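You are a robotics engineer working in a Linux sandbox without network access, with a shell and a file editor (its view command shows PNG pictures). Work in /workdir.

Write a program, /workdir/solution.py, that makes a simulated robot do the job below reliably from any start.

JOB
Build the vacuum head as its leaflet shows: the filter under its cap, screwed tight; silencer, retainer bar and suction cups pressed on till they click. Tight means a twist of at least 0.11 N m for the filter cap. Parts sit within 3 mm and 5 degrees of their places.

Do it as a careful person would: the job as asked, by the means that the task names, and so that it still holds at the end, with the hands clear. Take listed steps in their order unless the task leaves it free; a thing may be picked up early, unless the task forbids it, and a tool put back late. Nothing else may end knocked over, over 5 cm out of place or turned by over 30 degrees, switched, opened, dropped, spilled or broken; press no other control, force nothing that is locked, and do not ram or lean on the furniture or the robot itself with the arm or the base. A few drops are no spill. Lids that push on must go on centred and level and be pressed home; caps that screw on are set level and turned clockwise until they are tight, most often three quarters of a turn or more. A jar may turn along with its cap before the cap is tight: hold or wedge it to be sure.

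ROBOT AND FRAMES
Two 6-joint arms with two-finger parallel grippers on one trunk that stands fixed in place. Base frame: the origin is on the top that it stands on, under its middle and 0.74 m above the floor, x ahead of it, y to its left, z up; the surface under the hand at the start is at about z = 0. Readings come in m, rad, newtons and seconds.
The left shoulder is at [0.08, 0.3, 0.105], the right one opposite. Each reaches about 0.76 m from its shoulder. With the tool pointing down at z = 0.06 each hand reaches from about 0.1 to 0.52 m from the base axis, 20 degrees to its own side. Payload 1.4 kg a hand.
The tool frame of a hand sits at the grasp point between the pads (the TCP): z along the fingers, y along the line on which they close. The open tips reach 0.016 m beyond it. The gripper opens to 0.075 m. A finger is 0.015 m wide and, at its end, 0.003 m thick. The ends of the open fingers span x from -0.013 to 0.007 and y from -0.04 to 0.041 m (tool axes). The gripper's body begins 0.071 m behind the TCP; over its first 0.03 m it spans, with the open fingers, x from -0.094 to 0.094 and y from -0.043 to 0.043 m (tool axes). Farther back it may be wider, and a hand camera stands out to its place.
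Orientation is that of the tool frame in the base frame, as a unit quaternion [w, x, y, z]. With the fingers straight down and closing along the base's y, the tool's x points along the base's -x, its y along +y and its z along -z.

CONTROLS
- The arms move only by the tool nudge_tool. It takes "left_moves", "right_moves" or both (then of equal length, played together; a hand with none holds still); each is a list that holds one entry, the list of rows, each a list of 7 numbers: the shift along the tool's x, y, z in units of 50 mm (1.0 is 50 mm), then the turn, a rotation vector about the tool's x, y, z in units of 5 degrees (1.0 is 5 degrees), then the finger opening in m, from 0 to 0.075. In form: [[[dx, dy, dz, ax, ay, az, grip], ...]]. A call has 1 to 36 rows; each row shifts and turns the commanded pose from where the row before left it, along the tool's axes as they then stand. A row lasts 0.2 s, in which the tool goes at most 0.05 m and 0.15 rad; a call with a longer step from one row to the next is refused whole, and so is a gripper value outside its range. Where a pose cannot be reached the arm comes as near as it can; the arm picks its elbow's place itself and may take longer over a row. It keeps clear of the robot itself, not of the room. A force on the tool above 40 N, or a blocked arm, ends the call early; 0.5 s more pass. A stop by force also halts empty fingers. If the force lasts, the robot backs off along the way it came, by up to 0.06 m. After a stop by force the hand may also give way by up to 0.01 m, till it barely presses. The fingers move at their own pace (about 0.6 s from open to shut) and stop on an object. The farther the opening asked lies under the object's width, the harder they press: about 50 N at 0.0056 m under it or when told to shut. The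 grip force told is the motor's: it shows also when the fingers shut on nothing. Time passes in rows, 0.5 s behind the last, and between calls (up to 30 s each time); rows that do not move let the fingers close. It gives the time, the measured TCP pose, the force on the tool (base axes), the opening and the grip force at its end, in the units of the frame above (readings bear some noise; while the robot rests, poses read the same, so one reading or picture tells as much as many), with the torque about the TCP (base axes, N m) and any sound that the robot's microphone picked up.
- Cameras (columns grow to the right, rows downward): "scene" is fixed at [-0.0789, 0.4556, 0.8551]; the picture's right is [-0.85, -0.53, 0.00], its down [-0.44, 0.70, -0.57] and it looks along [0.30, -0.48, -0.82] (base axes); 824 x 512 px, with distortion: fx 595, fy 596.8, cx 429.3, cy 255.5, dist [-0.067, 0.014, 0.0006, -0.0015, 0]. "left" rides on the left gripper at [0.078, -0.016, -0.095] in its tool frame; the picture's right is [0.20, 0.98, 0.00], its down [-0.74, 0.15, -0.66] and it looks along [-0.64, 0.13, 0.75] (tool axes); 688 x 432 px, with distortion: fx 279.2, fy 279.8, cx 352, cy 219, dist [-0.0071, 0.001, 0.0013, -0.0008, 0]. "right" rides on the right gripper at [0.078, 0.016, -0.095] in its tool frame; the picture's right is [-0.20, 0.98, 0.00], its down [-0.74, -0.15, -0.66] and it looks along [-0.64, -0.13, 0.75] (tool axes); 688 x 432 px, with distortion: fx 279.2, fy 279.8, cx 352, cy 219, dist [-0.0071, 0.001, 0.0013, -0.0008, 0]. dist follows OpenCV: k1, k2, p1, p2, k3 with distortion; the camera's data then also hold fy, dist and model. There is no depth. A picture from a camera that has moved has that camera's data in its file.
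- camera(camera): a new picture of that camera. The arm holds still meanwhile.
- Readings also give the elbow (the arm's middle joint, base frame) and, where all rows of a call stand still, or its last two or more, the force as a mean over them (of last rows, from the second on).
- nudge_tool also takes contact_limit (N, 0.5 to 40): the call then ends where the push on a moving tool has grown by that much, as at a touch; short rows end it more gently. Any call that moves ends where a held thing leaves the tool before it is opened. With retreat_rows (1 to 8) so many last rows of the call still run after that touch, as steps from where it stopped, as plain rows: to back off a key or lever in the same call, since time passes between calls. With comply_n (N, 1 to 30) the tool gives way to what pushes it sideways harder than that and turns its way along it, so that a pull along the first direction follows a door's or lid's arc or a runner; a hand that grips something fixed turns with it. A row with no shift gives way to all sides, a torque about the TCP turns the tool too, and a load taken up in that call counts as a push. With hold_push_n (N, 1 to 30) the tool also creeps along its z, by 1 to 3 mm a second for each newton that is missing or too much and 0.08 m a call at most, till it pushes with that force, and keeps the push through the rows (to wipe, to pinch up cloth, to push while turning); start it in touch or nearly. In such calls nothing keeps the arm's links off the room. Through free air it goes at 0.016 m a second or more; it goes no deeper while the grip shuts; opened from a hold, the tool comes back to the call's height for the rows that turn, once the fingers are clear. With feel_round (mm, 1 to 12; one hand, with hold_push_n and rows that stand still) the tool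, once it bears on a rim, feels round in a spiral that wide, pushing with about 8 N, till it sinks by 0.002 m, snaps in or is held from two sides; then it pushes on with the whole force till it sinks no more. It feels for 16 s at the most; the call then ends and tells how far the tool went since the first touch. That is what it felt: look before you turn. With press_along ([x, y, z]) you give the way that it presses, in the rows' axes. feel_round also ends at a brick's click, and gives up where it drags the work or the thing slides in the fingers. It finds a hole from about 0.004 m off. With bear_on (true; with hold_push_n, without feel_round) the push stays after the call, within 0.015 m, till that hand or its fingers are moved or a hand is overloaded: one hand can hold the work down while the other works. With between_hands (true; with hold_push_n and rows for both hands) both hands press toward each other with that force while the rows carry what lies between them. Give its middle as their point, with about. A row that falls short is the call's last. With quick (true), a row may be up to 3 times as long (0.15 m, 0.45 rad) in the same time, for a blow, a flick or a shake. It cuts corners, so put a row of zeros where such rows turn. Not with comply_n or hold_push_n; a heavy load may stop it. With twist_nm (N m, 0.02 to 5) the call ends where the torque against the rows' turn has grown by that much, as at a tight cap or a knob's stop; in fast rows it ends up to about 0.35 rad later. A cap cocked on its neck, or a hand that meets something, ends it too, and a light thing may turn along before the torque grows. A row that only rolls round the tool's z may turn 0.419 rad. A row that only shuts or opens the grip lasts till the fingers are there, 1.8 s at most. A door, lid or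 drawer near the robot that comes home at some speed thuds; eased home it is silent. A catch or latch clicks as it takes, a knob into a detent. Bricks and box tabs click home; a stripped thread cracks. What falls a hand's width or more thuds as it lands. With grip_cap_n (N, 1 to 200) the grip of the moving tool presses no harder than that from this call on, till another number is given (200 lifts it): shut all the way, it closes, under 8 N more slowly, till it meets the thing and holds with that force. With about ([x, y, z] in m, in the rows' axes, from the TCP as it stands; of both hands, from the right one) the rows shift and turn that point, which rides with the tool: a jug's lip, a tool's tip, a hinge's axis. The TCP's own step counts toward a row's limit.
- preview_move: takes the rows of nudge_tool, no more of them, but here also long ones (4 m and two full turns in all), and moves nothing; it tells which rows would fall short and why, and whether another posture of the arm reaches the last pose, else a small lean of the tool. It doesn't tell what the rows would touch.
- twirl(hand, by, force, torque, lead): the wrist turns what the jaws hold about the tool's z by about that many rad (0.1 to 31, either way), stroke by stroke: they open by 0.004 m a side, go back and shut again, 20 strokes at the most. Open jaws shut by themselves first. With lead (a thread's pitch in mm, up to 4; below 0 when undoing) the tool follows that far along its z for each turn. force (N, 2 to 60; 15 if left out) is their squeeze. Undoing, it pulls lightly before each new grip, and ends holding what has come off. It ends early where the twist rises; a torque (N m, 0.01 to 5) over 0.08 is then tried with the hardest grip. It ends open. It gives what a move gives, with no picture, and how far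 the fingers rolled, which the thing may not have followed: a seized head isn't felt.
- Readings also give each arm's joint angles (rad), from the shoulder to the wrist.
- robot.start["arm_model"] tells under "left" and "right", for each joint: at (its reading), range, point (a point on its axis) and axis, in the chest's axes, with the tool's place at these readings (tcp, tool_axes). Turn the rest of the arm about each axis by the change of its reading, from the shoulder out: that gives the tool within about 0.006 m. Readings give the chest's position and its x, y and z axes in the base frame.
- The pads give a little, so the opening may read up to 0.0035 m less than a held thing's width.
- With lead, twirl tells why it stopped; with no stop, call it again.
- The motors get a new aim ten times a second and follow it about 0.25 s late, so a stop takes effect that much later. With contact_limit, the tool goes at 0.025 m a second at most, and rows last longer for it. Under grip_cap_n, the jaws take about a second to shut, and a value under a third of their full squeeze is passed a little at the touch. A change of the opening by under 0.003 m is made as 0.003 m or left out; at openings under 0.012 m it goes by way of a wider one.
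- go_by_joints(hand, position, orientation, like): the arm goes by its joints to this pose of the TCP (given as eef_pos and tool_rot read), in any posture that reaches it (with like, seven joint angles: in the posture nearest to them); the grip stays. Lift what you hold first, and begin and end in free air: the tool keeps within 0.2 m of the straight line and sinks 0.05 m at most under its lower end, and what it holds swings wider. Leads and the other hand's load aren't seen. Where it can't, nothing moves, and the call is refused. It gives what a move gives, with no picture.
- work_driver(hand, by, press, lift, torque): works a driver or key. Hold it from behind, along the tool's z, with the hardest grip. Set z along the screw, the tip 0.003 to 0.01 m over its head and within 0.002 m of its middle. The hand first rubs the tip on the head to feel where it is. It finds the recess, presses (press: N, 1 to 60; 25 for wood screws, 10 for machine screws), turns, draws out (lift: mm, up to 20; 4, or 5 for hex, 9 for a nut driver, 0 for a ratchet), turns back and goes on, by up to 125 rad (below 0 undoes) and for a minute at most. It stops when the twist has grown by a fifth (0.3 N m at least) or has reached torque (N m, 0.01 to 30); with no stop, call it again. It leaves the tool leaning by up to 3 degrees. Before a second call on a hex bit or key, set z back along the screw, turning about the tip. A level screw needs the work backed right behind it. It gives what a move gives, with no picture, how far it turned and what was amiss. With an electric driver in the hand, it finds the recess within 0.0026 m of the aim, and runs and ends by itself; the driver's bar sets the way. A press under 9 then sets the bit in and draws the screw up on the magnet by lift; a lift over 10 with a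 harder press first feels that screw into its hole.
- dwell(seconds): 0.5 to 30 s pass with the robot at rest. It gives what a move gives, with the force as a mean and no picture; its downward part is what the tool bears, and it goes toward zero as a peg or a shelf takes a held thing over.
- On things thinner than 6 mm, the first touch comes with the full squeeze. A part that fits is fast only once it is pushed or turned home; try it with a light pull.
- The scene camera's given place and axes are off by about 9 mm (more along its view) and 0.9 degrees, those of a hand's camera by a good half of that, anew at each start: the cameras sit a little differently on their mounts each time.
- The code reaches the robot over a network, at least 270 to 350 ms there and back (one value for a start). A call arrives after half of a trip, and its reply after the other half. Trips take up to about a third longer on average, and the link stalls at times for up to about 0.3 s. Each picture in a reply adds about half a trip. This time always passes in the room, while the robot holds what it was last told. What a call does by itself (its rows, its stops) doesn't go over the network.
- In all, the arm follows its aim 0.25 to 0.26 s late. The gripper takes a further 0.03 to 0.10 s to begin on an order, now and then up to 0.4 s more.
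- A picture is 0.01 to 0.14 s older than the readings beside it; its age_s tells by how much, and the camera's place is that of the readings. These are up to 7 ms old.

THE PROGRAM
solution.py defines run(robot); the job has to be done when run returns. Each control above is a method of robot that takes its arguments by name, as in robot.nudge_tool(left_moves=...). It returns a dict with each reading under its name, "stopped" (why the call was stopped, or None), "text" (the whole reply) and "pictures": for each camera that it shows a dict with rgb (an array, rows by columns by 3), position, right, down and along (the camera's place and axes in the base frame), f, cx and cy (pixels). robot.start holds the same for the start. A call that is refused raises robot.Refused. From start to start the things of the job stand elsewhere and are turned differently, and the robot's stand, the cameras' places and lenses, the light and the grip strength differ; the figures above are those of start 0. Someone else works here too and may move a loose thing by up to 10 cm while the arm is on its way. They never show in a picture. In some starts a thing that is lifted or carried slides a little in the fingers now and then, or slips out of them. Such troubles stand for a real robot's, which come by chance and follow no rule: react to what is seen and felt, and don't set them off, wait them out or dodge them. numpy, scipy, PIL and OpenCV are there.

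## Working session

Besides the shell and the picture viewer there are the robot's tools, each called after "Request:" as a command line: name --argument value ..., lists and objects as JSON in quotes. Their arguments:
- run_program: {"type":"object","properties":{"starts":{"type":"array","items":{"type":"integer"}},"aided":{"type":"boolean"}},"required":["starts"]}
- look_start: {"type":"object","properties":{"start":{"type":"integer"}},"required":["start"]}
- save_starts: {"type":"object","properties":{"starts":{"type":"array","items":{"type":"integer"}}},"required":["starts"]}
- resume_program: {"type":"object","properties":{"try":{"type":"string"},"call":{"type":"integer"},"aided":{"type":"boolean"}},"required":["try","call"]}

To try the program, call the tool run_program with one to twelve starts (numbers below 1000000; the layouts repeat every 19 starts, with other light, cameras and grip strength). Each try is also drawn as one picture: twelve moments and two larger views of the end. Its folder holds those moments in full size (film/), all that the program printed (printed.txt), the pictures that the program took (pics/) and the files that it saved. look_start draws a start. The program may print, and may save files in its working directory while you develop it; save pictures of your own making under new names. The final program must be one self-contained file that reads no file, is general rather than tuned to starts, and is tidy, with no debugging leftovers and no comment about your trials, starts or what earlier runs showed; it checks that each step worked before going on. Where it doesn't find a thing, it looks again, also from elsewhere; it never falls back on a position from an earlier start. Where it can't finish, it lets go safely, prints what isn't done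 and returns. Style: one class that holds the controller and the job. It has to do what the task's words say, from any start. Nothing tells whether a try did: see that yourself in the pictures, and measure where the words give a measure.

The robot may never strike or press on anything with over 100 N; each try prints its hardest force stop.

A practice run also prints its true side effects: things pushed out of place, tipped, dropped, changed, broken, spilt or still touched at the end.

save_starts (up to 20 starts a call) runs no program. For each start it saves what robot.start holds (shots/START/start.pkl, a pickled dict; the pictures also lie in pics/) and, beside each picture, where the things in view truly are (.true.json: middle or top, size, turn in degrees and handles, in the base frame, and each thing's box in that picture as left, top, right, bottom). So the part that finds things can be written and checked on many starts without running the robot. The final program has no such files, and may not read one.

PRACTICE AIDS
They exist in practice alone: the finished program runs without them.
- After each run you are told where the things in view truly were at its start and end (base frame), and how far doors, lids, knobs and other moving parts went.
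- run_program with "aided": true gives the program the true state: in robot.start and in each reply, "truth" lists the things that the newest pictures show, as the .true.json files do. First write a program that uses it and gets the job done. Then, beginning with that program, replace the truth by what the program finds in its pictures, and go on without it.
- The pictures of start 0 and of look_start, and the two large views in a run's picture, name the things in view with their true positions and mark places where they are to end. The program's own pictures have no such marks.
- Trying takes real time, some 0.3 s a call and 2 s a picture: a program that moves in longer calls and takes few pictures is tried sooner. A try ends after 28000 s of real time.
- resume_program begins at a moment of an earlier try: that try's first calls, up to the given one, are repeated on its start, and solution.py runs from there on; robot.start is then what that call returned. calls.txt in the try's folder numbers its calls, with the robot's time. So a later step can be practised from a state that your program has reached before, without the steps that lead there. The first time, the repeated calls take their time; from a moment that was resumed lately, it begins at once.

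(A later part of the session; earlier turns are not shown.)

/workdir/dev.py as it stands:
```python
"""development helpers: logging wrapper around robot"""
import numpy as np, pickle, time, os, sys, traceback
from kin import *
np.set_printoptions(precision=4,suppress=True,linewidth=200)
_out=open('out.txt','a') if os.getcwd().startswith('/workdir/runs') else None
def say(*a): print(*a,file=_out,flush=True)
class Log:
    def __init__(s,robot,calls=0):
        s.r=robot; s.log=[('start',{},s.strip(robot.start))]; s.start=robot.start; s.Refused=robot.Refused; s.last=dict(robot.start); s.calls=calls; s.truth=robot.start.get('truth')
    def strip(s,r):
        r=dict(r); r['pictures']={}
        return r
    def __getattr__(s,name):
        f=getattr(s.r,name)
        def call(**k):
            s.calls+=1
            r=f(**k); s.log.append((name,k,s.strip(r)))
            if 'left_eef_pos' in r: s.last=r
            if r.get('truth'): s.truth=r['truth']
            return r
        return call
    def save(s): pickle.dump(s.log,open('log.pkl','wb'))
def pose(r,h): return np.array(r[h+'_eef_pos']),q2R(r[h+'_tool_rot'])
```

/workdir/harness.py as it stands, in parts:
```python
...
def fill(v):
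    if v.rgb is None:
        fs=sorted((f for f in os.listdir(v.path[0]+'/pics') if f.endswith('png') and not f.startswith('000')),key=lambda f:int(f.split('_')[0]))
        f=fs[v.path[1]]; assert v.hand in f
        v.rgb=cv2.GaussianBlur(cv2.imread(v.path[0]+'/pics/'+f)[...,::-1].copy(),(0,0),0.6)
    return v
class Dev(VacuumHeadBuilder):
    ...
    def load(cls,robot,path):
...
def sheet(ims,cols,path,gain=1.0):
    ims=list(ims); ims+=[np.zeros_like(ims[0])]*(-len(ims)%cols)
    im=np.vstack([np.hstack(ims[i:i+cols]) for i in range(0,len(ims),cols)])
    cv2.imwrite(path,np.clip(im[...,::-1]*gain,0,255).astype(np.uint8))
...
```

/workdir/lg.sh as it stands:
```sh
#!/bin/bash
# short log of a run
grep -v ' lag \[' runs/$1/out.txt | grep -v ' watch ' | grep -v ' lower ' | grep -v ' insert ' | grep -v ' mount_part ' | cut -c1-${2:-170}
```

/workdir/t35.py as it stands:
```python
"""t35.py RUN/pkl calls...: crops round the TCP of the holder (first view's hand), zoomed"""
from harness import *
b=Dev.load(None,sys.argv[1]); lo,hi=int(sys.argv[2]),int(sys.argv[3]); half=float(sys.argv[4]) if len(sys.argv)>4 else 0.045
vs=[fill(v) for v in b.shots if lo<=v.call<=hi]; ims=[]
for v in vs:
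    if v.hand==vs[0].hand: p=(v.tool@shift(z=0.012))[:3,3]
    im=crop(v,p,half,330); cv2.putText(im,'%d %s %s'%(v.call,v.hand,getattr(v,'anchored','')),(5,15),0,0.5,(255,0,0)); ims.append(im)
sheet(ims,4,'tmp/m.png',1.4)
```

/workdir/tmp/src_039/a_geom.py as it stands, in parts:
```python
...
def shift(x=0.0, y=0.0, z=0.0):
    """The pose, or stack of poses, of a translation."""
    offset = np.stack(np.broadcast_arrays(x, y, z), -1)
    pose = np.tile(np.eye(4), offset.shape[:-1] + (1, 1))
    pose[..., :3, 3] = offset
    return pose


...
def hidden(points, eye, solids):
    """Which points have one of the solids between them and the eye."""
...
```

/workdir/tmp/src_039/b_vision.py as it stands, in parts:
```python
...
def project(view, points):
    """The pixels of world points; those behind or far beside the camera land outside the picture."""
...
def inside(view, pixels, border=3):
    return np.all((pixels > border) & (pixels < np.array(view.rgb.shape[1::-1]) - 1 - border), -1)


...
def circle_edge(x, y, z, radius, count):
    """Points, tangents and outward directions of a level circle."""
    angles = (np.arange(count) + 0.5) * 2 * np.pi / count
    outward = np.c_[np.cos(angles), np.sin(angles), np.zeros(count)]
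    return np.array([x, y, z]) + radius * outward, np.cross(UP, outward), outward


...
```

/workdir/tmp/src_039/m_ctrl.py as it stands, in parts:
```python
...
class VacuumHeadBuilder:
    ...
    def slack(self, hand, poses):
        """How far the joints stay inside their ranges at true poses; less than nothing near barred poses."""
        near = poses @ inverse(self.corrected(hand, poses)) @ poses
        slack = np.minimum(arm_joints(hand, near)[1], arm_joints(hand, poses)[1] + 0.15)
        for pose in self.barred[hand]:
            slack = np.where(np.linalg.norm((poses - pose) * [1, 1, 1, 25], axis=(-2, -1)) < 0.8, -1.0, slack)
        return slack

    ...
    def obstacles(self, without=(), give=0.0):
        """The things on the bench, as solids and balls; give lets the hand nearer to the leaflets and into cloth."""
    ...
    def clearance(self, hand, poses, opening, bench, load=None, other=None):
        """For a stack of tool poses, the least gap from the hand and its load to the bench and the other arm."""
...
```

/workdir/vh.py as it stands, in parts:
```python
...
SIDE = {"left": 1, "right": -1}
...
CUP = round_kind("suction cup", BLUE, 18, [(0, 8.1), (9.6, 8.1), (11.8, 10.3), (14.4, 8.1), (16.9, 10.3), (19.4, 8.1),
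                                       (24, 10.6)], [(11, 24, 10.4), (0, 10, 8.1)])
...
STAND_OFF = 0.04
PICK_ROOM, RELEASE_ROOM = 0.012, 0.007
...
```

```bash
cd /workdir && bash lg.sh 039_start250 150 | sed -n '/step 11 /,$p' | grep -v "no travel" | head -30; echo; bash lg.sh 039_start252 190 | sed -n '/step 3 /,/step 7 /p' | cut -c1-150 | head -120
```

```text
=== step 11 suction cup call 1276
  #1276 t2199 cpu241 make_room suction cup
    SETBACK no hand can get at it
  SETBACK no hand can get at it
  #1276 t2199 cpu241 survey
    #1342 t2303 cpu243 find_body L20
    map 1 2 cup
  #1342 t2303 cpu261 make_room suction cup
    SETBACK no hand can get at it
  SETBACK no hand can get at it
  #1342 t2303 cpu261 survey
    #1405 t2416 cpu262 find_body L19
    map 2 2 cup
  #1405 t2416 cpu281 make_room suction cup
    SETBACK no hand can get at it
  SETBACK no hand can get at it
  #1405 t2416 cpu281 survey
    #1471 t2535 cpu282 find_body L20
    map 2 2 cup
  #1471 t2535 cpu302 make_room suction cup
    SETBACK no hand can get at it
  SETBACK no hand can get at it
  #1471 t2535 cpu302 survey
Traceback (most recent call last):
  File "/workdir/tr.py", line 111, in full
    else: b=(cls or Traced)(robot); b.build()
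                                    ~~~~~~~^^
  File "/workdir/vh.py", line 2066, in build
    undone = list(dropwhile(self.carry_out, STEPS)) or [
             ~~~~^^^^^^^^^^^^^^^^^^^^^^^^^^^^^^^^^^

=== step 3 stem call 322
  #322 t659 cpu91 pick stem left T[-1  1 39] 0.0120 0.0120
    take left True w 10.7 of 12.0 N 33.7 err [ 0.2 -0.2 -0.1] tilt 1 h 39 q0.93/68
    held 2 [True, True] d [-1.9 -0.2 -0.8] ang 0.5 q0.87/82 at [-41.7 -31.1 104.1] true [-40.5 -30.9 103. ] tilt 1
    held 2 [True, True] d [-1.2  0.3 -0.4] ang 4.0 q0.76/76 at [-40.7 -31.6  96.9] true [-40.6 -31.9  95. ] tilt 1
    lined 4 [True, True] q0.80/79 miss [-0.1  0.1 -0.2] at [-42.1 -31.2  95.2] true [-42.5 -31.7  94. ] tilt 5
      -> 0.0155
    lined 3 [True, True] q0.80/81 miss [ 0.6 -0.3 -0.1] at [-42.  -30.9  95.3] true [-42.5 -31.7  94. ] tilt 5
      -> 0.0153
    lined 2 [True, True] q0.81/81 miss [ 0.2 -0.3  0.1] at [-40.9 -30.9  95.5] true [-41.6 -31.8  94. ] tilt 5
      -> 0.0152
    lined 2 [True, True] q0.81/78 miss [ 0.3 -0.2 -0.3] at [-42.6 -29.8  95.1] true [-43.4 -30.6  94. ] tilt 6
      -> 0.0154
    lined 2 [True, True] q0.82/82 miss [ 0.1 -0.1 -0.3] at [-41.9 -32.4  95.2] true [-42.7 -32.7  94. ] tilt 6
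      -> 0.0152
    lined 2 [True, True] q0.82/79 miss [-0.2  0.  -0.2] at [-41.2 -30.   95.3] true [-42.4 -30.7  94. ] tilt 6
      -> 0.0154
    lined 2 [True, True] q0.77/78 miss [ 0.3 -0.2 -0.4] at [-43.5 -31.   95. ] true [-44.5 -31.5  94. ] tilt 7
      -> 0.0155
    lined 2 [True, True] q0.81/80 miss [ 0.  -0.2 -0.2] at [-40.3 -32.1  95.2] true [-41.7 -32.8  94. ] tilt 6
      -> 0.0150
    lined 2 [True, True] q0.84/79 miss [ 0.1 -0.2 -0. ] at [-42.2 -29.   95.4] true [-43.3 -29.6  94. ] tilt 7
      -> 0.0153
    lined 3 [True, True] q0.76/78 miss [-0.3  0.2 -0.2] at [-43.3 -33.   95.2] true [-44.7 -33.5  94. ] tilt 7
      -> 0.0155
    lined 1 [True, True] q0.78/80 miss [-0.3 -0.2  0.4] at [-39.5 -30.6  95.9] true [-40.6 -31.9  95. ] tilt 7
      -> 0.0154
    lined 2 [True, True] q0.82/78 miss [-0.  -0.3  0. ] at [-43.8 -30.2  95.5] true [-44.5 -31.5  94. ] tilt 7
      -> 0.0157
    SETBACK it does not go into its place
  SETBACK it does not go into its place
    held 2 [True, True] d [ 1.2 -0.1 -0.9] ang 0.7 q0.18/119 at [-42.4 -33.  105.3] true [-40.6 -31.9 103. ] tilt 6
    lined 2 [True, True] q0.74/81 miss [-0.2 -0.2 -0.7] at [-41.9 -31.2  94.8] true [-40.5 -30.9  93. ] tilt 6
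      -> 0.0156
    lined 3 [True, True] q0.80/81 miss [-0.5 -0.4 -0.4] at [-42.1 -32.   95. ] true [-40.6 -31.9  93. ] tilt 6
      -> 0.0158
    lined 1 [True, True] q0.73/79 miss [-0.1 -0.2  0. ] at [-40.9 -31.2  95.5] true [-39.5 -31.   94. ] tilt 6
      -> 0.0159
    lined 2 [True, True] q0.81/80 miss [ 0.1  0.  -0.2] at [-42.7 -30.3  95.2] true [-40.4 -29.9  94. ] tilt 5
      -> 0.0155
    lined 1 [True, True] q0.72/79 miss [-0.4 -0.1 -0. ] at [-41.8 -32.9  95.4] true [-39.6 -32.   94. ] tilt 6
      -> 0.0157
    lined 2 [True, True] q0.74/78 miss [-0.  -0.5  0.1] at [-40.5 -29.8  95.5] true [-38.3 -29.2  94. ] tilt 6
      -> 0.0159
    lined 2 [True, True] q0.80/81 miss [ 0.3  0.1 -1.1] at [-43.7 -30.9  94.3] true [-41.5 -30.8  93. ] tilt 6
      -> 0.0152
    lined 2 [True, True] q0.79/78 miss [-0.1  0.6  0.2] at [-41.  -32.   95.7] true [-38.5 -31.1  94. ] tilt 6
      -> 0.0158
    lined 3 [True, True] q0.70/77 miss [-0.3 -0.6  1.8] at [-41.8 -29.5  97.2] true [-40.2 -29.   95. ] tilt 6
      -> 0.0165
    lined 2 [True, True] q0.17/113 miss [0.3 0.5 0.6] at [-43.4 -32.6  96.1] true [-41.6 -31.8  94. ] tilt 6
      -> 0.0158
    lined 3 [True, True] q0.76/80 miss [-0.4 -0.3 -0.4] at [-39.8 -30.7  95.1] true [-38.4 -30.2  93. ] tilt 6
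      -> 0.0158
    lined 1 [True, True] q0.74/78 miss [-0.1 -0.2  0.8] at [-43.7 -30.3  96.2] true [-41.3 -29.8  94. ] tilt 5
      -> 0.0155
    SETBACK it does not go into its place
  SETBACK it does not go into its place
    held 2 [True, True] d [2.8 0.3 1.1] ang 9.5 q0.65/96 at [-44.5 -30.2 102.5] true [-41.6 -31.8 102. ] tilt 6
    lined 2 [True, True] q0.20/88 miss [0.2 0.1 0. ] at [-42.4 -30.8  95.5] true [-39.6 -32.   95. ] tilt 5
      -> 0.0154
    lined 2 [True, True] q0.23/90 miss [ 0.1 -0.4  0. ] at [-42.3 -31.3  95.5] true [-39.7 -33.   95. ] tilt 5
      -> 0.0153
    lined 2 [True, True] q0.18/93 miss [-0.5 -0.3  0.2] at [-40.6 -31.5  95.6] true [-37.7 -33.2  95. ] tilt 5
      -> 0.0151
    lined 2 [True, True] q0.23/88 miss [ 0.   0.3 -0.2] at [-43.2 -29.9  95.2] true [-40.5 -30.9  95. ] tilt 5
      -> 0.0147
    lined 5 [True, True] q0.72/85 miss [ 0.  -0.4  0.1] at [-41.7 -32.3  95.6] true [-40.7 -32.9  95. ] tilt 2
      -> 0.0154
    lined 3 [True, True] q0.82/91 miss [ 0.  -0.4 -0.3] at [-40.7 -29.8  95.1] true [-40.4 -29.9  95. ] tilt 0
      -> -0.0009
  seat offset -0.0008 tilt 0.4 [True, True] q ['q0.85/110', 'q0.85/110', 'q0.83/111'] true [-41.5 -30.8  76. ] tilt 0
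=== step 4 stem call 710
  #710 t1199 cpu129 pick stem left T[-1  0 39] 0.0120 0.0120
    take left True w 10.7 of 12.0 N 31.7 err [0.6 0.2 0.5] tilt 2 h 39 q0.98/64
    held 2 [True, True] d [-0.6  0.1 -1.4] ang 0.3 q0.89/89 at [-14.8 -31.7 104.6] true [-14.4 -31.7 104. ] tilt 2
    lined 2 [True, True] q0.84/76 miss [0.5 0.  0.2] at [-14.1 -30.5  95.6] true [-13.3 -30.8  95. ] tilt 2
      -> -0.0003
  seat offset -0.0005 tilt 0.2 [True, True] q ['q0.83/126', 'q0.83/124', 'q0.83/126'] true [-13.3 -30.8  76. ] tilt 0
=== step 5 stem call 744
  #744 t1262 cpu135 pick stem left T[-1 -1 39] 0.0120 0.0120
    take left True w 10.7 of 12.0 N 30.8 err [-0.5  0.8 -0.8] tilt 3 h 40 q0.96/70
    held 2 [True, True] d [ 3.  -0.1 -0.3] ang 2.3 q0.83/103 at [ 12.2 -34.5 103.7] true [ 12.6 -33.5 102. ] tilt 3
    lined 1 [True, True] q0.82/94 miss [-0.   0.   0.8] at [ 14.  -30.7  96.3] true [ 13.9 -30.6  96. ] tilt 1
      -> -0.0003
  seat offset -0.0008 tilt 0.2 [True, True] q ['q0.93/103', 'q0.94/105', 'q0.93/105'] true [ 13.9 -30.6  76. ] tilt 0
=== step 6 stem call 775
  #775 t1326 cpu141 pick stem left T[  0 -10  32] 0.0120 0.0120
    take left True w 15.2 of 12.0 N 32.3 err [0.8 0.4 0.1] tilt 3 h 37 q0.71/99
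    lined 1 [True, True] q0.77/121 miss [-0.4 -0.2  0.4] at [ 42.1 -31.3  95.8] true [ 42.  -30.6  96. ] tilt 0
      -> -0.0011
  seat offset -0.0005 tilt 0.2 [True, True] q ['q0.80/82', 'q0.80/82', 'q0.59/90'] true [ 43.  -30.7  76. ] tilt 0
=== step 7 retainer bar call 807
```

View /workdir/runs/039_start250/film.png

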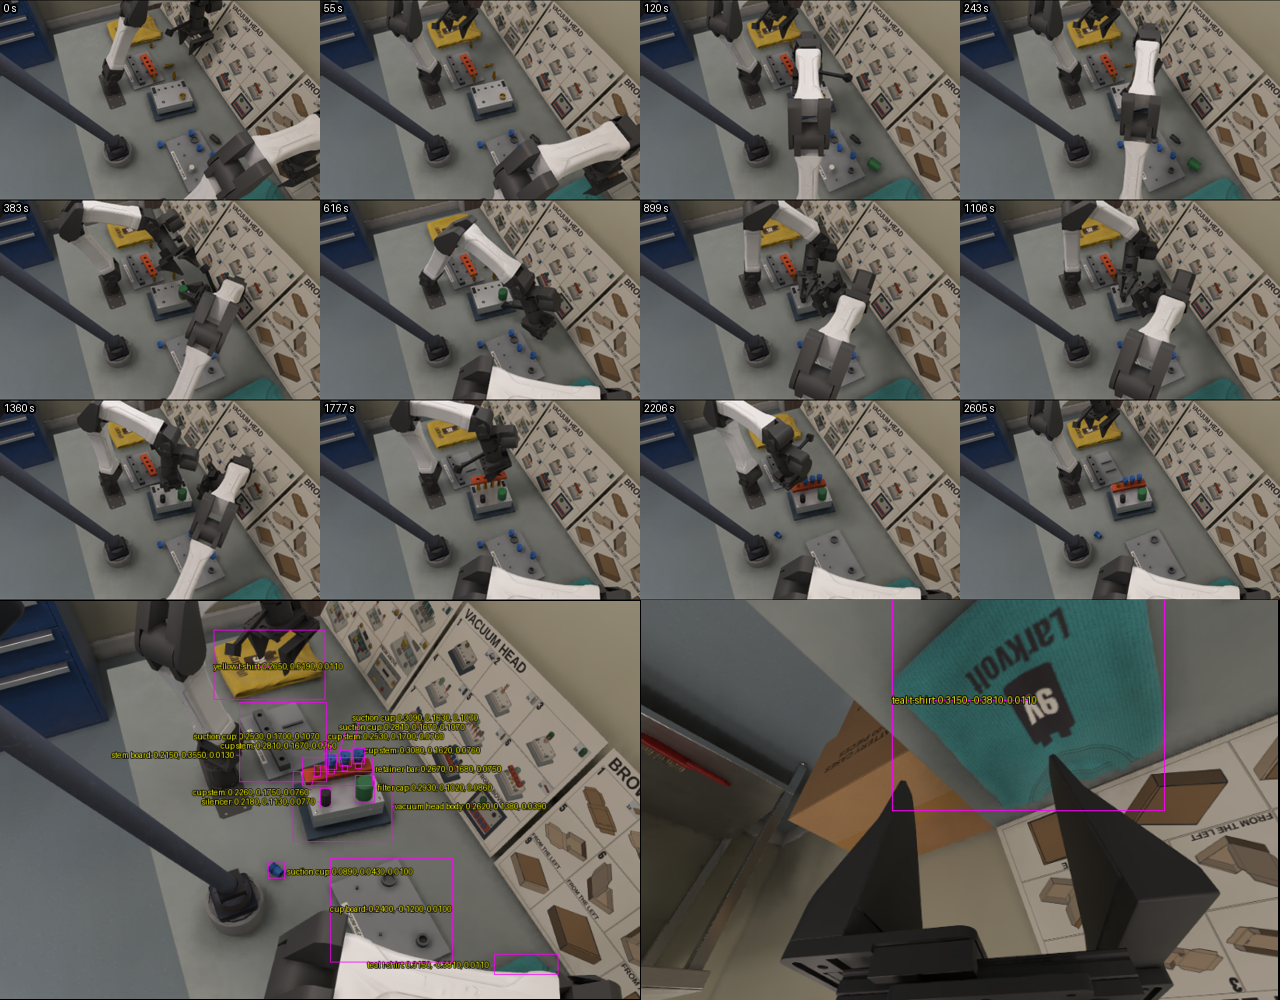

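```bash
cd /workdir && export OMP_NUM_THREADS=1 OPENBLAS_NUM_THREADS=1 && cat > t69.py <<'E'
"""t69.py RUN name lo hi: true places of loose things of a name, when they change"""
from harness import *
L=pickle.load(open('runs/%s/log.pkl'%sys.argv[1],'rb')); seen=set()
for c in range(int(sys.argv[3]),min(int(sys.argv[4]),len(L))):
    n,k,r=L[c]
    for t in r.get('truth') or []:
        key=tuple(np.round(np.array(t['centre'])/0.003).astype(int))
        if t['name']==sys.argv[2] and t['centre'][2]<0.035 and key not in seen:
            seen.add(key); print(c,n,r.get('time'),t['centre'],t['tilt'],'L',r.get('left_eef_pos'),'R',r.get('right_eef_pos'))
E
python3 t69.py 039_start250 'suction cup' 0 1400; grep -n "^ *#.* watch \|^ *#.* lower\|^ *#.* insert" runs/039_start252/out.txt | sed -n '/#3[23]/,/#36/p' | head; python3 t35.py 039_start252/end 334 352 0.05
```

```text
0 start 0.0 [0.271, -0.032, 0.02] 0 L [0.3987, 0.2976, 0.1241] R [0.3984, -0.2981, 0.131]
0 start 0.0 [0.271, -0.098, 0.02] 0 L [0.3987, 0.2976, 0.1241] R [0.3984, -0.2981, 0.131]
0 start 0.0 [0.301, -0.142, 0.02] 0 L [0.3987, 0.2976, 0.1241] R [0.3984, -0.2981, 0.131]
0 start 0.0 [0.149, -0.027, 0.012] 0 L [0.3987, 0.2976, 0.1241] R [0.3984, -0.2981, 0.131]
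1069 nudge_tool 1862.4 [0.089, 0.043, 0.01] 89 L [0.1626, -0.0377, 0.0661] R [0.2288, -0.4229, 0.1676]
1146 nudge_tool 2000.5 [0.273, -0.099, 0.02] 0 L [0.2761, -0.1085, 0.0389] R [0.227, -0.423, 0.1691]
1197 nudge_tool 2075.3 [0.273, -0.032, 0.02] 0 L [0.2759, -0.0388, 0.0396] R [0.2283, -0.4212, 0.1709]
1242 nudge_tool 2145.6 [0.304, -0.144, 0.02] 0 L [0.3011, -0.1504, 0.037] R [0.2284, -0.4235, 0.168]
137:  #332 t685 cpu92 insert stem stem T[267 166  89]
138:    #335 t691 cpu93 watch right stem L3
142:    #351 t714 cpu94 lower left 0.0188
147:    #365 t731 cpu95 lower left 0.0189
```

View /workdir/tmp/m.png

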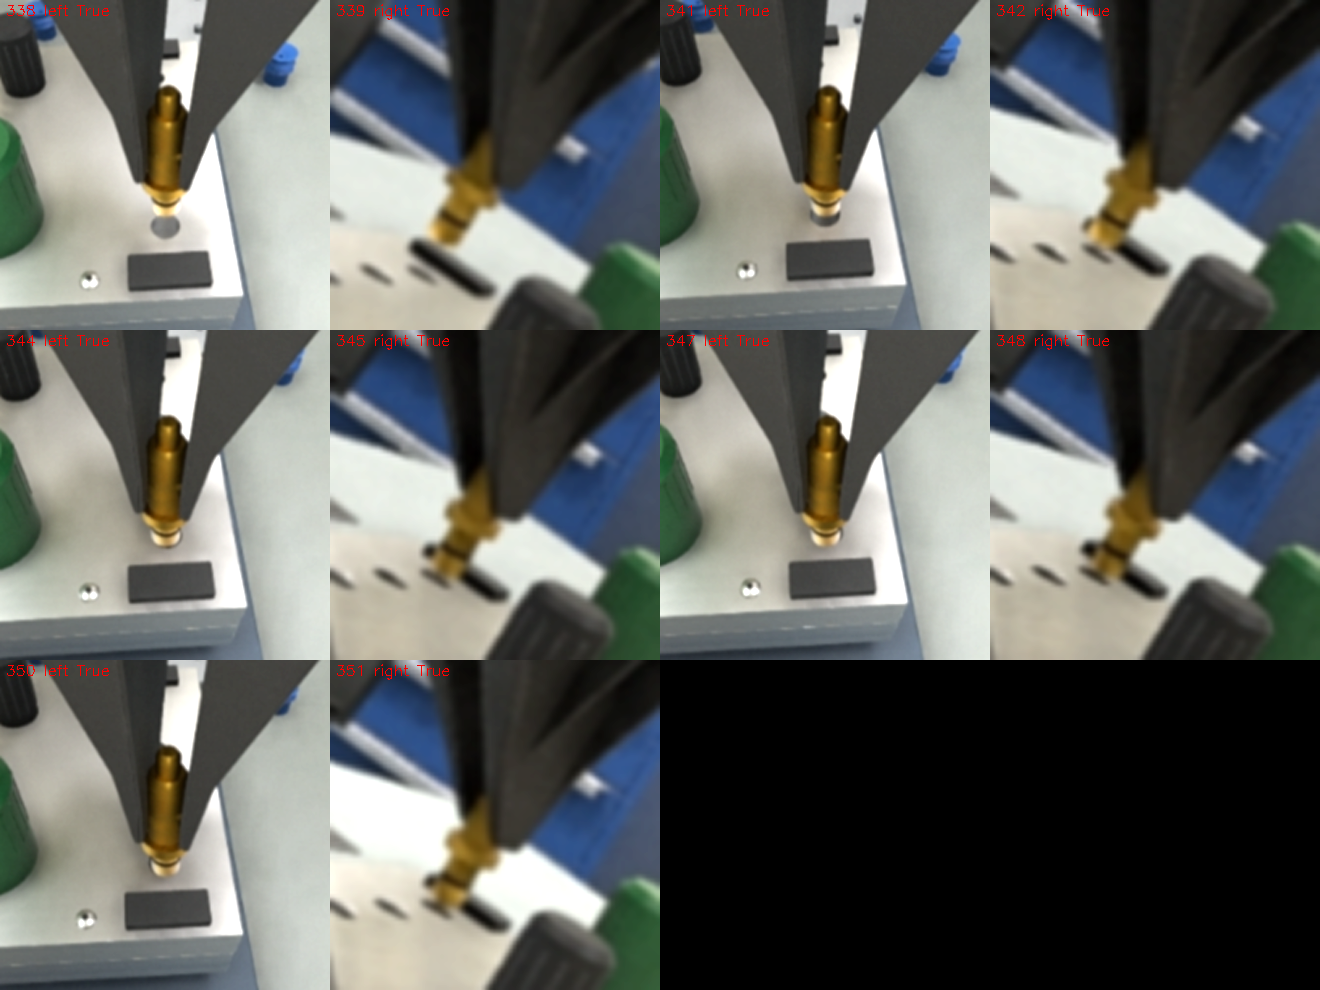

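```bash
cd /workdir && export OMP_NUM_THREADS=1 OPENBLAS_NUM_THREADS=1 && grep -n "FIXTURES" -B1 -A6 src/c_hand.py src/d_body.py | head -40; cat src/c_hand.py | sed -n 1,92p; cat > t70.py <<'E'
from harness import *
b=Dev.load(None,'039_start250/end'); p=[p for p in b.parts if not p.mounted][0]
print(p.pose.round(3))
for hand in SIDE:
    tools=p.pose@CUP.turns[:,None]@CUP.grasps.poses
    st=np.array([tools,tools@shift(z=-STAND_OFF),shift(z=0.03)@tools])
    sl=b.slack(hand,st).min(0); likely=(np.abs(tools[...,2,1])<0.2)&(tools[...,2,2]<-0.2)
    print(hand,'likely',likely.sum(),'slack best',np.sort(sl[likely])[::-1][:8].round(2),(sl[likely]>0.015).sum())
    ok=likely&(sl>-0.05); bench=b.obstacles([p])
    for a,g in np.argwhere(ok):
        T=tools[a,g]; w=CUP.grasps.widths[g]
        print('  w%.0f'%(w*1000),'z',T[:3,2].round(2),'x',T[:3,0].round(2),'slack %.2f'%sl[a,g],'gap',(b.clearance(hand,st[:2,a,g],w+RELEASE_ROOM,bench)*1000).round(0),'table',(b.clearance(hand,st[:1,a,g],w+RELEASE_ROOM,Record(solids=bench.solids[:1],balls=np.array([[0,0,5,0.]])))*1000).round(0)) if np.random.rand()<25/ok.sum() else 0
E
python3 t70.py
```

```text
src/c_hand.py-101-BASES.append(hull(prism(0.06, -0.01, 0.3)))
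src/c_hand.py:102:FIXTURES = np.vstack([beads((0.06, 0.3, 0.03), (0.06, 0.3, 0.12), 0.062, 0.04),
src/c_hand.py-103-                      beads((0.06, -0.3, 0.03), (0.06, -0.3, 0.12), 0.062, 0.04),
src/c_hand.py-104-                      beads((0.0, 0.0, 0.03), (0.0, 0.0, 0.3), 0.065, 0.06)])
src/c_hand.py-105-

# ---------------------------------------------------------------- hand

FULL_OPENING = 0.075
MOUNT = {"left": to_pose([0.078, -0.0163, -0.0945, -0.5995, -0.4879, 1.3045]),
         "right": to_pose([0.078, 0.0163, -0.0945, -0.514, -0.6327, 1.6896])}
FINGER_BACK = MM * np.array([(6.3, 3.3, 11.4), (6.3, 5.3, 0.5), (6.5, 7.9, -13.7), (6.5, 14.7, -29.8),
                             (6.7, 19.3, -41.4), (6.3, 22.8, -48.6)])
FINGER_SLOPE = MM * np.array([(2.1, 0.1, 15.7), (-5, 0.1, 15.5), (-17.3, 0.1, 1.6), (-26.2, 0.7, -8.2),
                              (-39, 1.5, -22.7), (-51, 2.3, -36.1)])
FINGER_SECTIONS = MM * np.array([(-5, 3, 2.5, 16), (-9, 6.5, 3.5, 11), (-31, 6.5, 8, -14), (-76, 6.5, 25, -60),
                                 (-90, 6.5, 25, -76)])  # least x, greatest x, thickness, z
FINGERTIP = 0.016


def finger_outline(opening):
    edges = []
    for side, (line, outward) in product((1, -1), ((FINGER_BACK, 1), (FINGER_SLOPE, -1))):
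        line = (line + [0, opening / 2, 0]) * [1, side, 1]
        for start, end in zip(line, line[1:]):
            edge = (np.linspace(start, end, 11)[1::2], np.tile(unit(end - start), (5, 1)),
                    np.tile([0, side * outward, 0.3], (5, 1)))
            edges.append((edge, DARK, 0))
    return edge_model(edges)


def beads(start, end, radius, spacing):
    """A row of balls (x, y, z, radius) from start to end."""
    count = int(np.linalg.norm(np.subtract(end, start)) / spacing) + 2
    return np.c_[np.linspace(start, end, count), np.full(count, radius)]


@lru_cache(maxsize=None)
def hand_shape(hand, opening_mm):
    """The hand in the tool frame: convex solids, and balls along its edges."""
    solids, balls = [], []
    for side in (1, -1):
        rings = [corners([low, high], [opening_mm * MM / 2, opening_mm * MM / 2 + thick], [z]) * [1, side, 1]
                 for low, high, thick, z in FINGER_SECTIONS]
        for first, second, spacing in zip(rings, rings[1:], (0.01, 0.007, 0.016, 0.02)):
            balls += [beads(a, b, 0.0, spacing)[:-1] for a, b in zip(first, second)]
        balls += [beads(rings[-1][k], rings[-1][k + 2], 0.0, 0.025) for k in (0, 1)]
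        solids += [hull(np.vstack(rings[:3])), hull(np.vstack(rings[2:]))]
    palm = corners([-0.094, 0.007], [-0.048, 0.048], [-0.105, -0.071])
    solids += [hull(palm), hull(prism(0.036, -0.2, -0.1, x=-0.044))]
    balls += [beads(palm[k], palm[k + step], 0.0, 0.025) for k, step in ((1, 2), (5, 2), (0, 2), (4, 2))]
    balls += [beads((-0.044, 0, -0.125), (-0.044, 0, -0.17), 0.036, 0.03)]
    camera = MOUNT[hand][:3, 3] - 0.008 * MOUNT[hand][:3, 2]
    return Record(solids=solids, edges=np.vstack(balls),
                  camera=np.vstack([[*camera, 0.019], beads(camera, (-0.02, 0, -0.13), 0.009, 0.018)[1:]]))


def move_balls(pose, balls):
    centres = apply(pose, balls[:, :3])
    return np.concatenate([centres, np.broadcast_to(balls[:, 3:], centres.shape[:-1] + (1,))], -1)


def link_balls(hand, joints):
    """Balls that cover the arm's links, for (stacks of) joint angles."""
    shoulder, elbow, end, _, _ = arm_frames(hand, joints)
    return np.concatenate([move_balls(shoulder, beads((0, 0, 0.1), (0, 0, UPPER_ARM), 0.05, 0.06)),
                           move_balls(elbow, beads((0, 0, 0.05), (0, 0, FOREARM), 0.045, 0.06)),
                           move_balls(end, np.array([[0, 0, WRIST, 0.04], [-0.05, 0, WRIST, 0.04]]))], -2)


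def ball_gap(first, second):
    """The least gap between each of a stack of ball sets and one other set."""
    squares = ((first[..., :3] ** 2).sum(-1)[..., None] + (second[:, :3] ** 2).sum(-1)
               - 2 * first[..., :3] @ second[:, :3].T)
    return (np.sqrt(np.maximum(squares, 0)) - first[..., 3:] - second[:, 3]).min((-1, -2))


def solid_gap(balls, solids):
    """The least gap between each of a stack of ball sets and the solids."""
    return np.min([(distance_to(solid, balls[..., :3]) - balls[..., 3]).min(-1) for solid in solids], 0)


def hand_gaps(first, second, poses):
    """The gaps between the fingers, and between the rest, of two hands with the second at poses in the first."""
    fingers, bodies = [], [ball_gap(move_balls(poses, second.camera), first.camera)]
    for fixed, moved, carry in ((first, second, poses), (second, first, inverse(poses))):
        edges = move_balls(carry, moved.edges)
        fingers.append(solid_gap(edges, fixed.solids[:4]))
        bodies += [solid_gap(edges, fixed.solids[4:]), solid_gap(move_balls(carry, moved.camera), fixed.solids)]
    return np.c_[np.min(fingers, 0), np.min(bodies, 0)]


def hand_pose(point, heading, pitch):
    """The tool at a point, its fingers leaning by pitch from straight down toward the compass heading."""
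    return shift(*point) @ turn("z", heading) @ turn("y", np.pi - pitch)


[[ 0.884  0.05  -0.466  0.086]
 [ 0.464  0.039  0.885  0.029]
 [ 0.062 -0.998  0.012  0.01 ]
 [ 0.     0.     0.     1.   ]]
left likely 460 slack best [0.66 0.65 0.65 0.65 0.65 0.64 0.64 0.64] 155
  w24 z [ 0.48  0.27 -0.83] x [0.74 0.38 0.55] slack 0.10 gap [-70. -65.] table [4.]
  w24 z [ 0.28  0.16 -0.95] x [0.84 0.44 0.32] slack 0.21 gap [-97. -86.] table [1.]
  w24 z [ 0.28  0.16 -0.95] x [0.84 0.44 0.32] slack 0.20 gap [-97. -86.] table [4.]
  w24 z [ 0.28  0.16 -0.95] x [-0.84 -0.44 -0.32] slack 0.05 gap [-52. -58.] table [-2.]
  w24 z [ 0.28  0.16 -0.95] x [-0.84 -0.44 -0.32] slack 0.05 gap [-50. -54.] table [3.]
  w24 z [-0.18 -0.08 -0.98] x [-0.87 -0.46  0.2 ] slack 0.43 gap [-49. -37.] table [-2.]
  w24 z [-0.59 -0.3  -0.75] x [ 0.66  0.36 -0.66] slack 0.38 gap [-29. -21.] table [-2.]
  w24 z [-0.59 -0.3  -0.75] x [ 0.66  0.36 -0.66] slack 0.37 gap [-31. -19.] table [0.]
  w24 z [-0.59 -0.3  -0.75] x [ 0.66  0.36 -0.66] slack 0.36 gap [-32. -17.] table [3.]
  w24 z [-0.74 -0.38 -0.55] x [ 0.48  0.27 -0.83] slack 0.06 gap [-27. -40.] table [-21.]
  w21 z [ 0.05  0.04 -1.  ] x [-0.47  0.88  0.01] slack 0.46 gap [-31. -31.] table [-4.]
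  w21 z [ 0.05  0.04 -1.  ] x [-0.47  0.88  0.01] slack 0.43 gap [-31. -33.] table [3.]
  w21 z [ 0.17 -0.19 -0.97] x [-0.44  0.86 -0.25] slack 0.45 gap [-31. -35.] table [3.]
  w21 z [ 0.17 -0.19 -0.97] x [-0.44  0.86 -0.25] slack 0.45 gap [-31. -35.] table [3.]
  w21 z [ 0.28 -0.41 -0.87] x [-0.38  0.79 -0.49] slack 0.34 gap [-31. -35.] table [2.]
  w16 z [-0.07  0.27 -0.96] x [-0.46  0.84  0.27] slack 0.18 gap [-28. -25.] table [-5.]
  w16 z [ 0.28 -0.41 -0.87] x [-0.38  0.79 -0.49] slack 0.36 gap [-31. -35.] table [2.]
  w16 z [ 0.36 -0.6  -0.71] x [-0.29  0.65 -0.7 ] slack 0.23 gap [-31. -35.] table [-3.]
  w16 z [ 0.36 -0.6  -0.71] x [-0.29  0.65 -0.7 ] slack 0.22 gap [-35. -35.] table [2.]
  w16 z [ 0.43 -0.75 -0.51] x [-0.19  0.48 -0.86] slack 0.06 gap [-31. -30.] table [-30.]
  w16 z [ 0.43 -0.75 -0.51] x [-0.19  0.48 -0.86] slack 0.04 gap [-31. -26.] table [-30.]
  w21 z [-0.39  0.37 -0.84] x [-0.31  0.81  0.5 ] slack 0.00 gap [-10.   0.] table [-6.]
  w21 z [-0.3   0.15 -0.94] x [-0.4   0.88  0.27] slack 0.28 gap [-10.  -4.] table [-7.]
  w21 z [-0.18 -0.08 -0.98] x [-0.47  0.88  0.01] slack 0.51 gap [-10.   0.] table [1.]
  w21 z [-0.05 -0.31 -0.95] x [-0.5   0.83 -0.24] slack 0.64 gap [-10.   0.] table [1.]
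  w21 z [ 0.2  -0.68 -0.7 ] x [-0.46  0.57 -0.68] slack 0.25 gap [-10.   0.] table [-5.]
  w21 z [ 0.2  -0.68 -0.7 ] x [-0.46  0.57 -0.68] slack 0.25 gap [-10.   0.] table [0.]
  w21 z [ 0.31 -0.81 -0.5 ] x [-0.39  0.37 -0.84] slack 0.03 gap [-21.  -3.] table [-21.]
  w16 z [-0.05 -0.31 -0.95] x [-0.5   0.83 -0.24] slack 0.65 gap [-10.  -7.] table [-6.]
  w16 z [ 0.08 -0.51 -0.85] x [-0.49  0.73 -0.48] slack 0.52 gap [-10.   0.] table [1.]
right likely 460 slack best [0.74 0.74 0.73 0.73 0.73 0.73 0.72 0.72] 156
  w21 z [ 0.17 -0.19 -0.97] x [ 0.44 -0.86  0.25] slack 0.12 gap [-31. -31.] table [3.]
  w21 z [-0.07  0.27 -0.96] x [ 0.46 -0.84 -0.27] slack 0.46 gap [-31. -35.] table [3.]
  w21 z [-0.19  0.48 -0.86] x [ 0.43 -0.75 -0.51] slack 0.52 gap [-31. -35.] table [-4.]
  w21 z [-0.29  0.65 -0.7 ] x [ 0.36 -0.6  -0.71] slack 0.59 gap [-31. -31.] table [2.]
  w21 z [-0.29  0.65 -0.7 ] x [ 0.36 -0.6  -0.71] slack 0.61 gap [-31. -31.] table [2.]
  w21 z [-0.38  0.79 -0.49] x [ 0.28 -0.41 -0.87] slack 0.36 gap [-33. -22.] table [-33.]
  w21 z [-0.38  0.79 -0.49] x [ 0.28 -0.41 -0.87] slack 0.35 gap [-31. -11.] table [-29.]
  w16 z [ 0.05  0.04 -1.  ] x [ 0.47 -0.88 -0.01] slack 0.41 gap [-31. -31.] table [-4.]
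  w16 z [ 0.05  0.04 -1.  ] x [ 0.47 -0.88 -0.01] slack 0.41 gap [-31. -33.] table [3.]
  w16 z [-0.29  0.65 -0.7 ] x [ 0.36 -0.6  -0.71] slack 0.56 gap [-31. -31.] table [-3.]
  w21 z [-0.18 -0.08 -0.98] x [ 0.47 -0.88 -0.01] slack 0.27 gap [-10.  -6.] table [-6.]
  w21 z [-0.3   0.15 -0.94] x [ 0.4  -0.88 -0.27] slack 0.53 gap [-10.   0.] table [1.]
  w21 z [-0.39  0.37 -0.84] x [ 0.31 -0.81 -0.5 ] slack 0.66 gap [-10.   0.] table [0.]
  w21 z [-0.49  0.73 -0.48] x [ 0.08 -0.51 -0.85] slack 0.50 gap [-24.  -5.] table [-24.]
  w16 z [-0.3   0.15 -0.94] x [ 0.4  -0.88 -0.27] slack 0.54 gap [-10.   0.] table [1.]
  w16 z [-0.39  0.37 -0.84] x [ 0.31 -0.81 -0.5 ] slack 0.68 gap [-10.   0.] table [0.]
  w16 z [-0.39  0.37 -0.84] x [ 0.31 -0.81 -0.5 ] slack 0.67 gap [-10.   0.] table [0.]
  w16 z [-0.46  0.57 -0.68] x [ 0.2  -0.68 -0.7 ] slack 0.72 gap [-10.   0.] table [1.]
  w16 z [-0.5   0.83 -0.24] x [-0.05 -0.31 -0.95] slack 0.23 gap [-59. -49.] table [-59.]
  w24 z [-0.18 -0.08 -0.98] x [-0.87 -0.46  0.2 ] slack 0.29 gap [-53. -40.] table [-2.]
  w24 z [-0.18 -0.08 -0.98] x [-0.87 -0.46  0.2 ] slack 0.28 gap [-53. -41.] table [1.]
  w24 z [-0.18 -0.08 -0.98] x [-0.87 -0.46  0.2 ] slack 0.27 gap [-52. -42.] table [4.]
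```

```bash
cd /workdir && export OMP_NUM_THREADS=1 OPENBLAS_NUM_THREADS=1 && cat > t71.py <<'E'
from harness import *
b=Dev.load(None,'039_start250/end')
vs=[v for v in b.shots if v.call>1070]
def score(v):
    px=project(v,np.array([[0,0,0.02],[0,0,0.1]])); 
    return inside(v,px,25).sum()-hidden(np.array([[0,0,0.02],[0,0,0.1]]),v.pose[:3,3],v.hands).sum()-np.linalg.norm(v.pose[:3,3])
vs=sorted(vs,key=score,reverse=True); out=[]; seen=[]
for v in vs:
    if any(np.linalg.norm(v.pose[:3,3]-s)<0.04 for s in seen): continue
    seen.append(v.pose[:3,3]); fill(v); im=np.clip(v.rgb*1.5,0,255).astype(np.uint8); im=cv2.resize(im,None,fx=3,fy=3,interpolation=cv2.INTER_CUBIC)
    for z,r,c in ((0,0.045,(255,0,0)),(0.02,0.045,(255,255,0)),(0.05,0.03,(0,255,0)),(0.1,0.02,(0,255,255)),(0.2,0.02,(0,255,255))):
        for p in project(v,circle_edge(0,0,z,r,40)[0]): cv2.circle(im,tuple(((p+0.5)*3).astype(int)),1,c,-1)
    c=(project(v,np.array([0,0,0.04]))*3); out.append(cv2.getRectSubPix(im,(600,600),(float(c[0]),float(c[1])))); print(v.call,v.pose[:3,3].round(2),score(v))
    if len(out)==4: break
sheet(out,2,'tmp/m.png')
E
python3 t71.py
```

```text
Traceback (most recent call last):
  File "/workdir/t71.py", line 7, in <module>
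    vs=sorted(vs,key=score,reverse=True); out=[]; seen=[]
  File "/workdir/t71.py", line 6, in score
    return inside(v,px,25).sum()-hidden(np.array([[0,0,0.02],[0,0,0.1]]),v.pose[:3,3],v.hands).sum()-np.linalg.norm(v.pose[:3,3])
           ~~~~~~^^^^^^^^^
  File "/workdir/vh.py", line 237, in inside
    return np.all((pixels > border) & (pixels < np.array(view.rgb.shape[1::-1]) - 1 - border), -1)
                                                         ^^^^^^^^^^^^^^
AttributeError: 'NoneType' object has no attribute 'shape'
```

View /workdir/tmp/m.png

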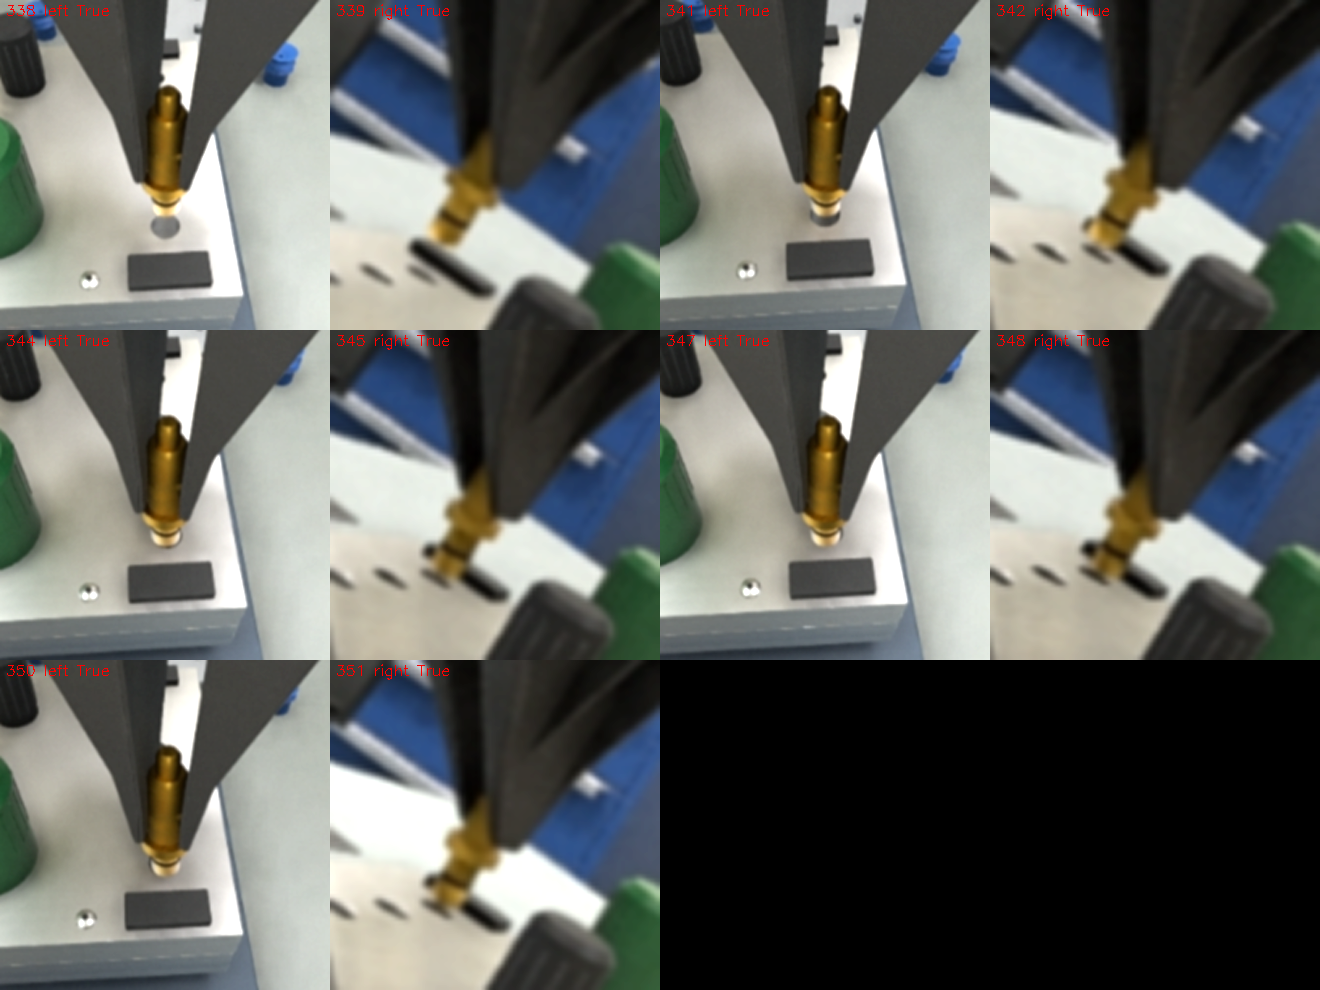

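```bash
cd /workdir && export OMP_NUM_THREADS=1 OPENBLAS_NUM_THREADS=1 && sed -i 's/return inside(v,px,25).sum()/return np.all((px>25)\&(px<[663,407]),1).sum()/' t71.py && python3 t71.py
```

```text
1165 [0.3  0.26 0.19] 1.560945850027732
1294 [ 0.26 -0.02  0.27] 0.627349158087624
1089 [0.24 0.15 0.25] 0.6244691603062937
1122 [ 0.24 -0.16  0.26] 0.6124463083809326
```

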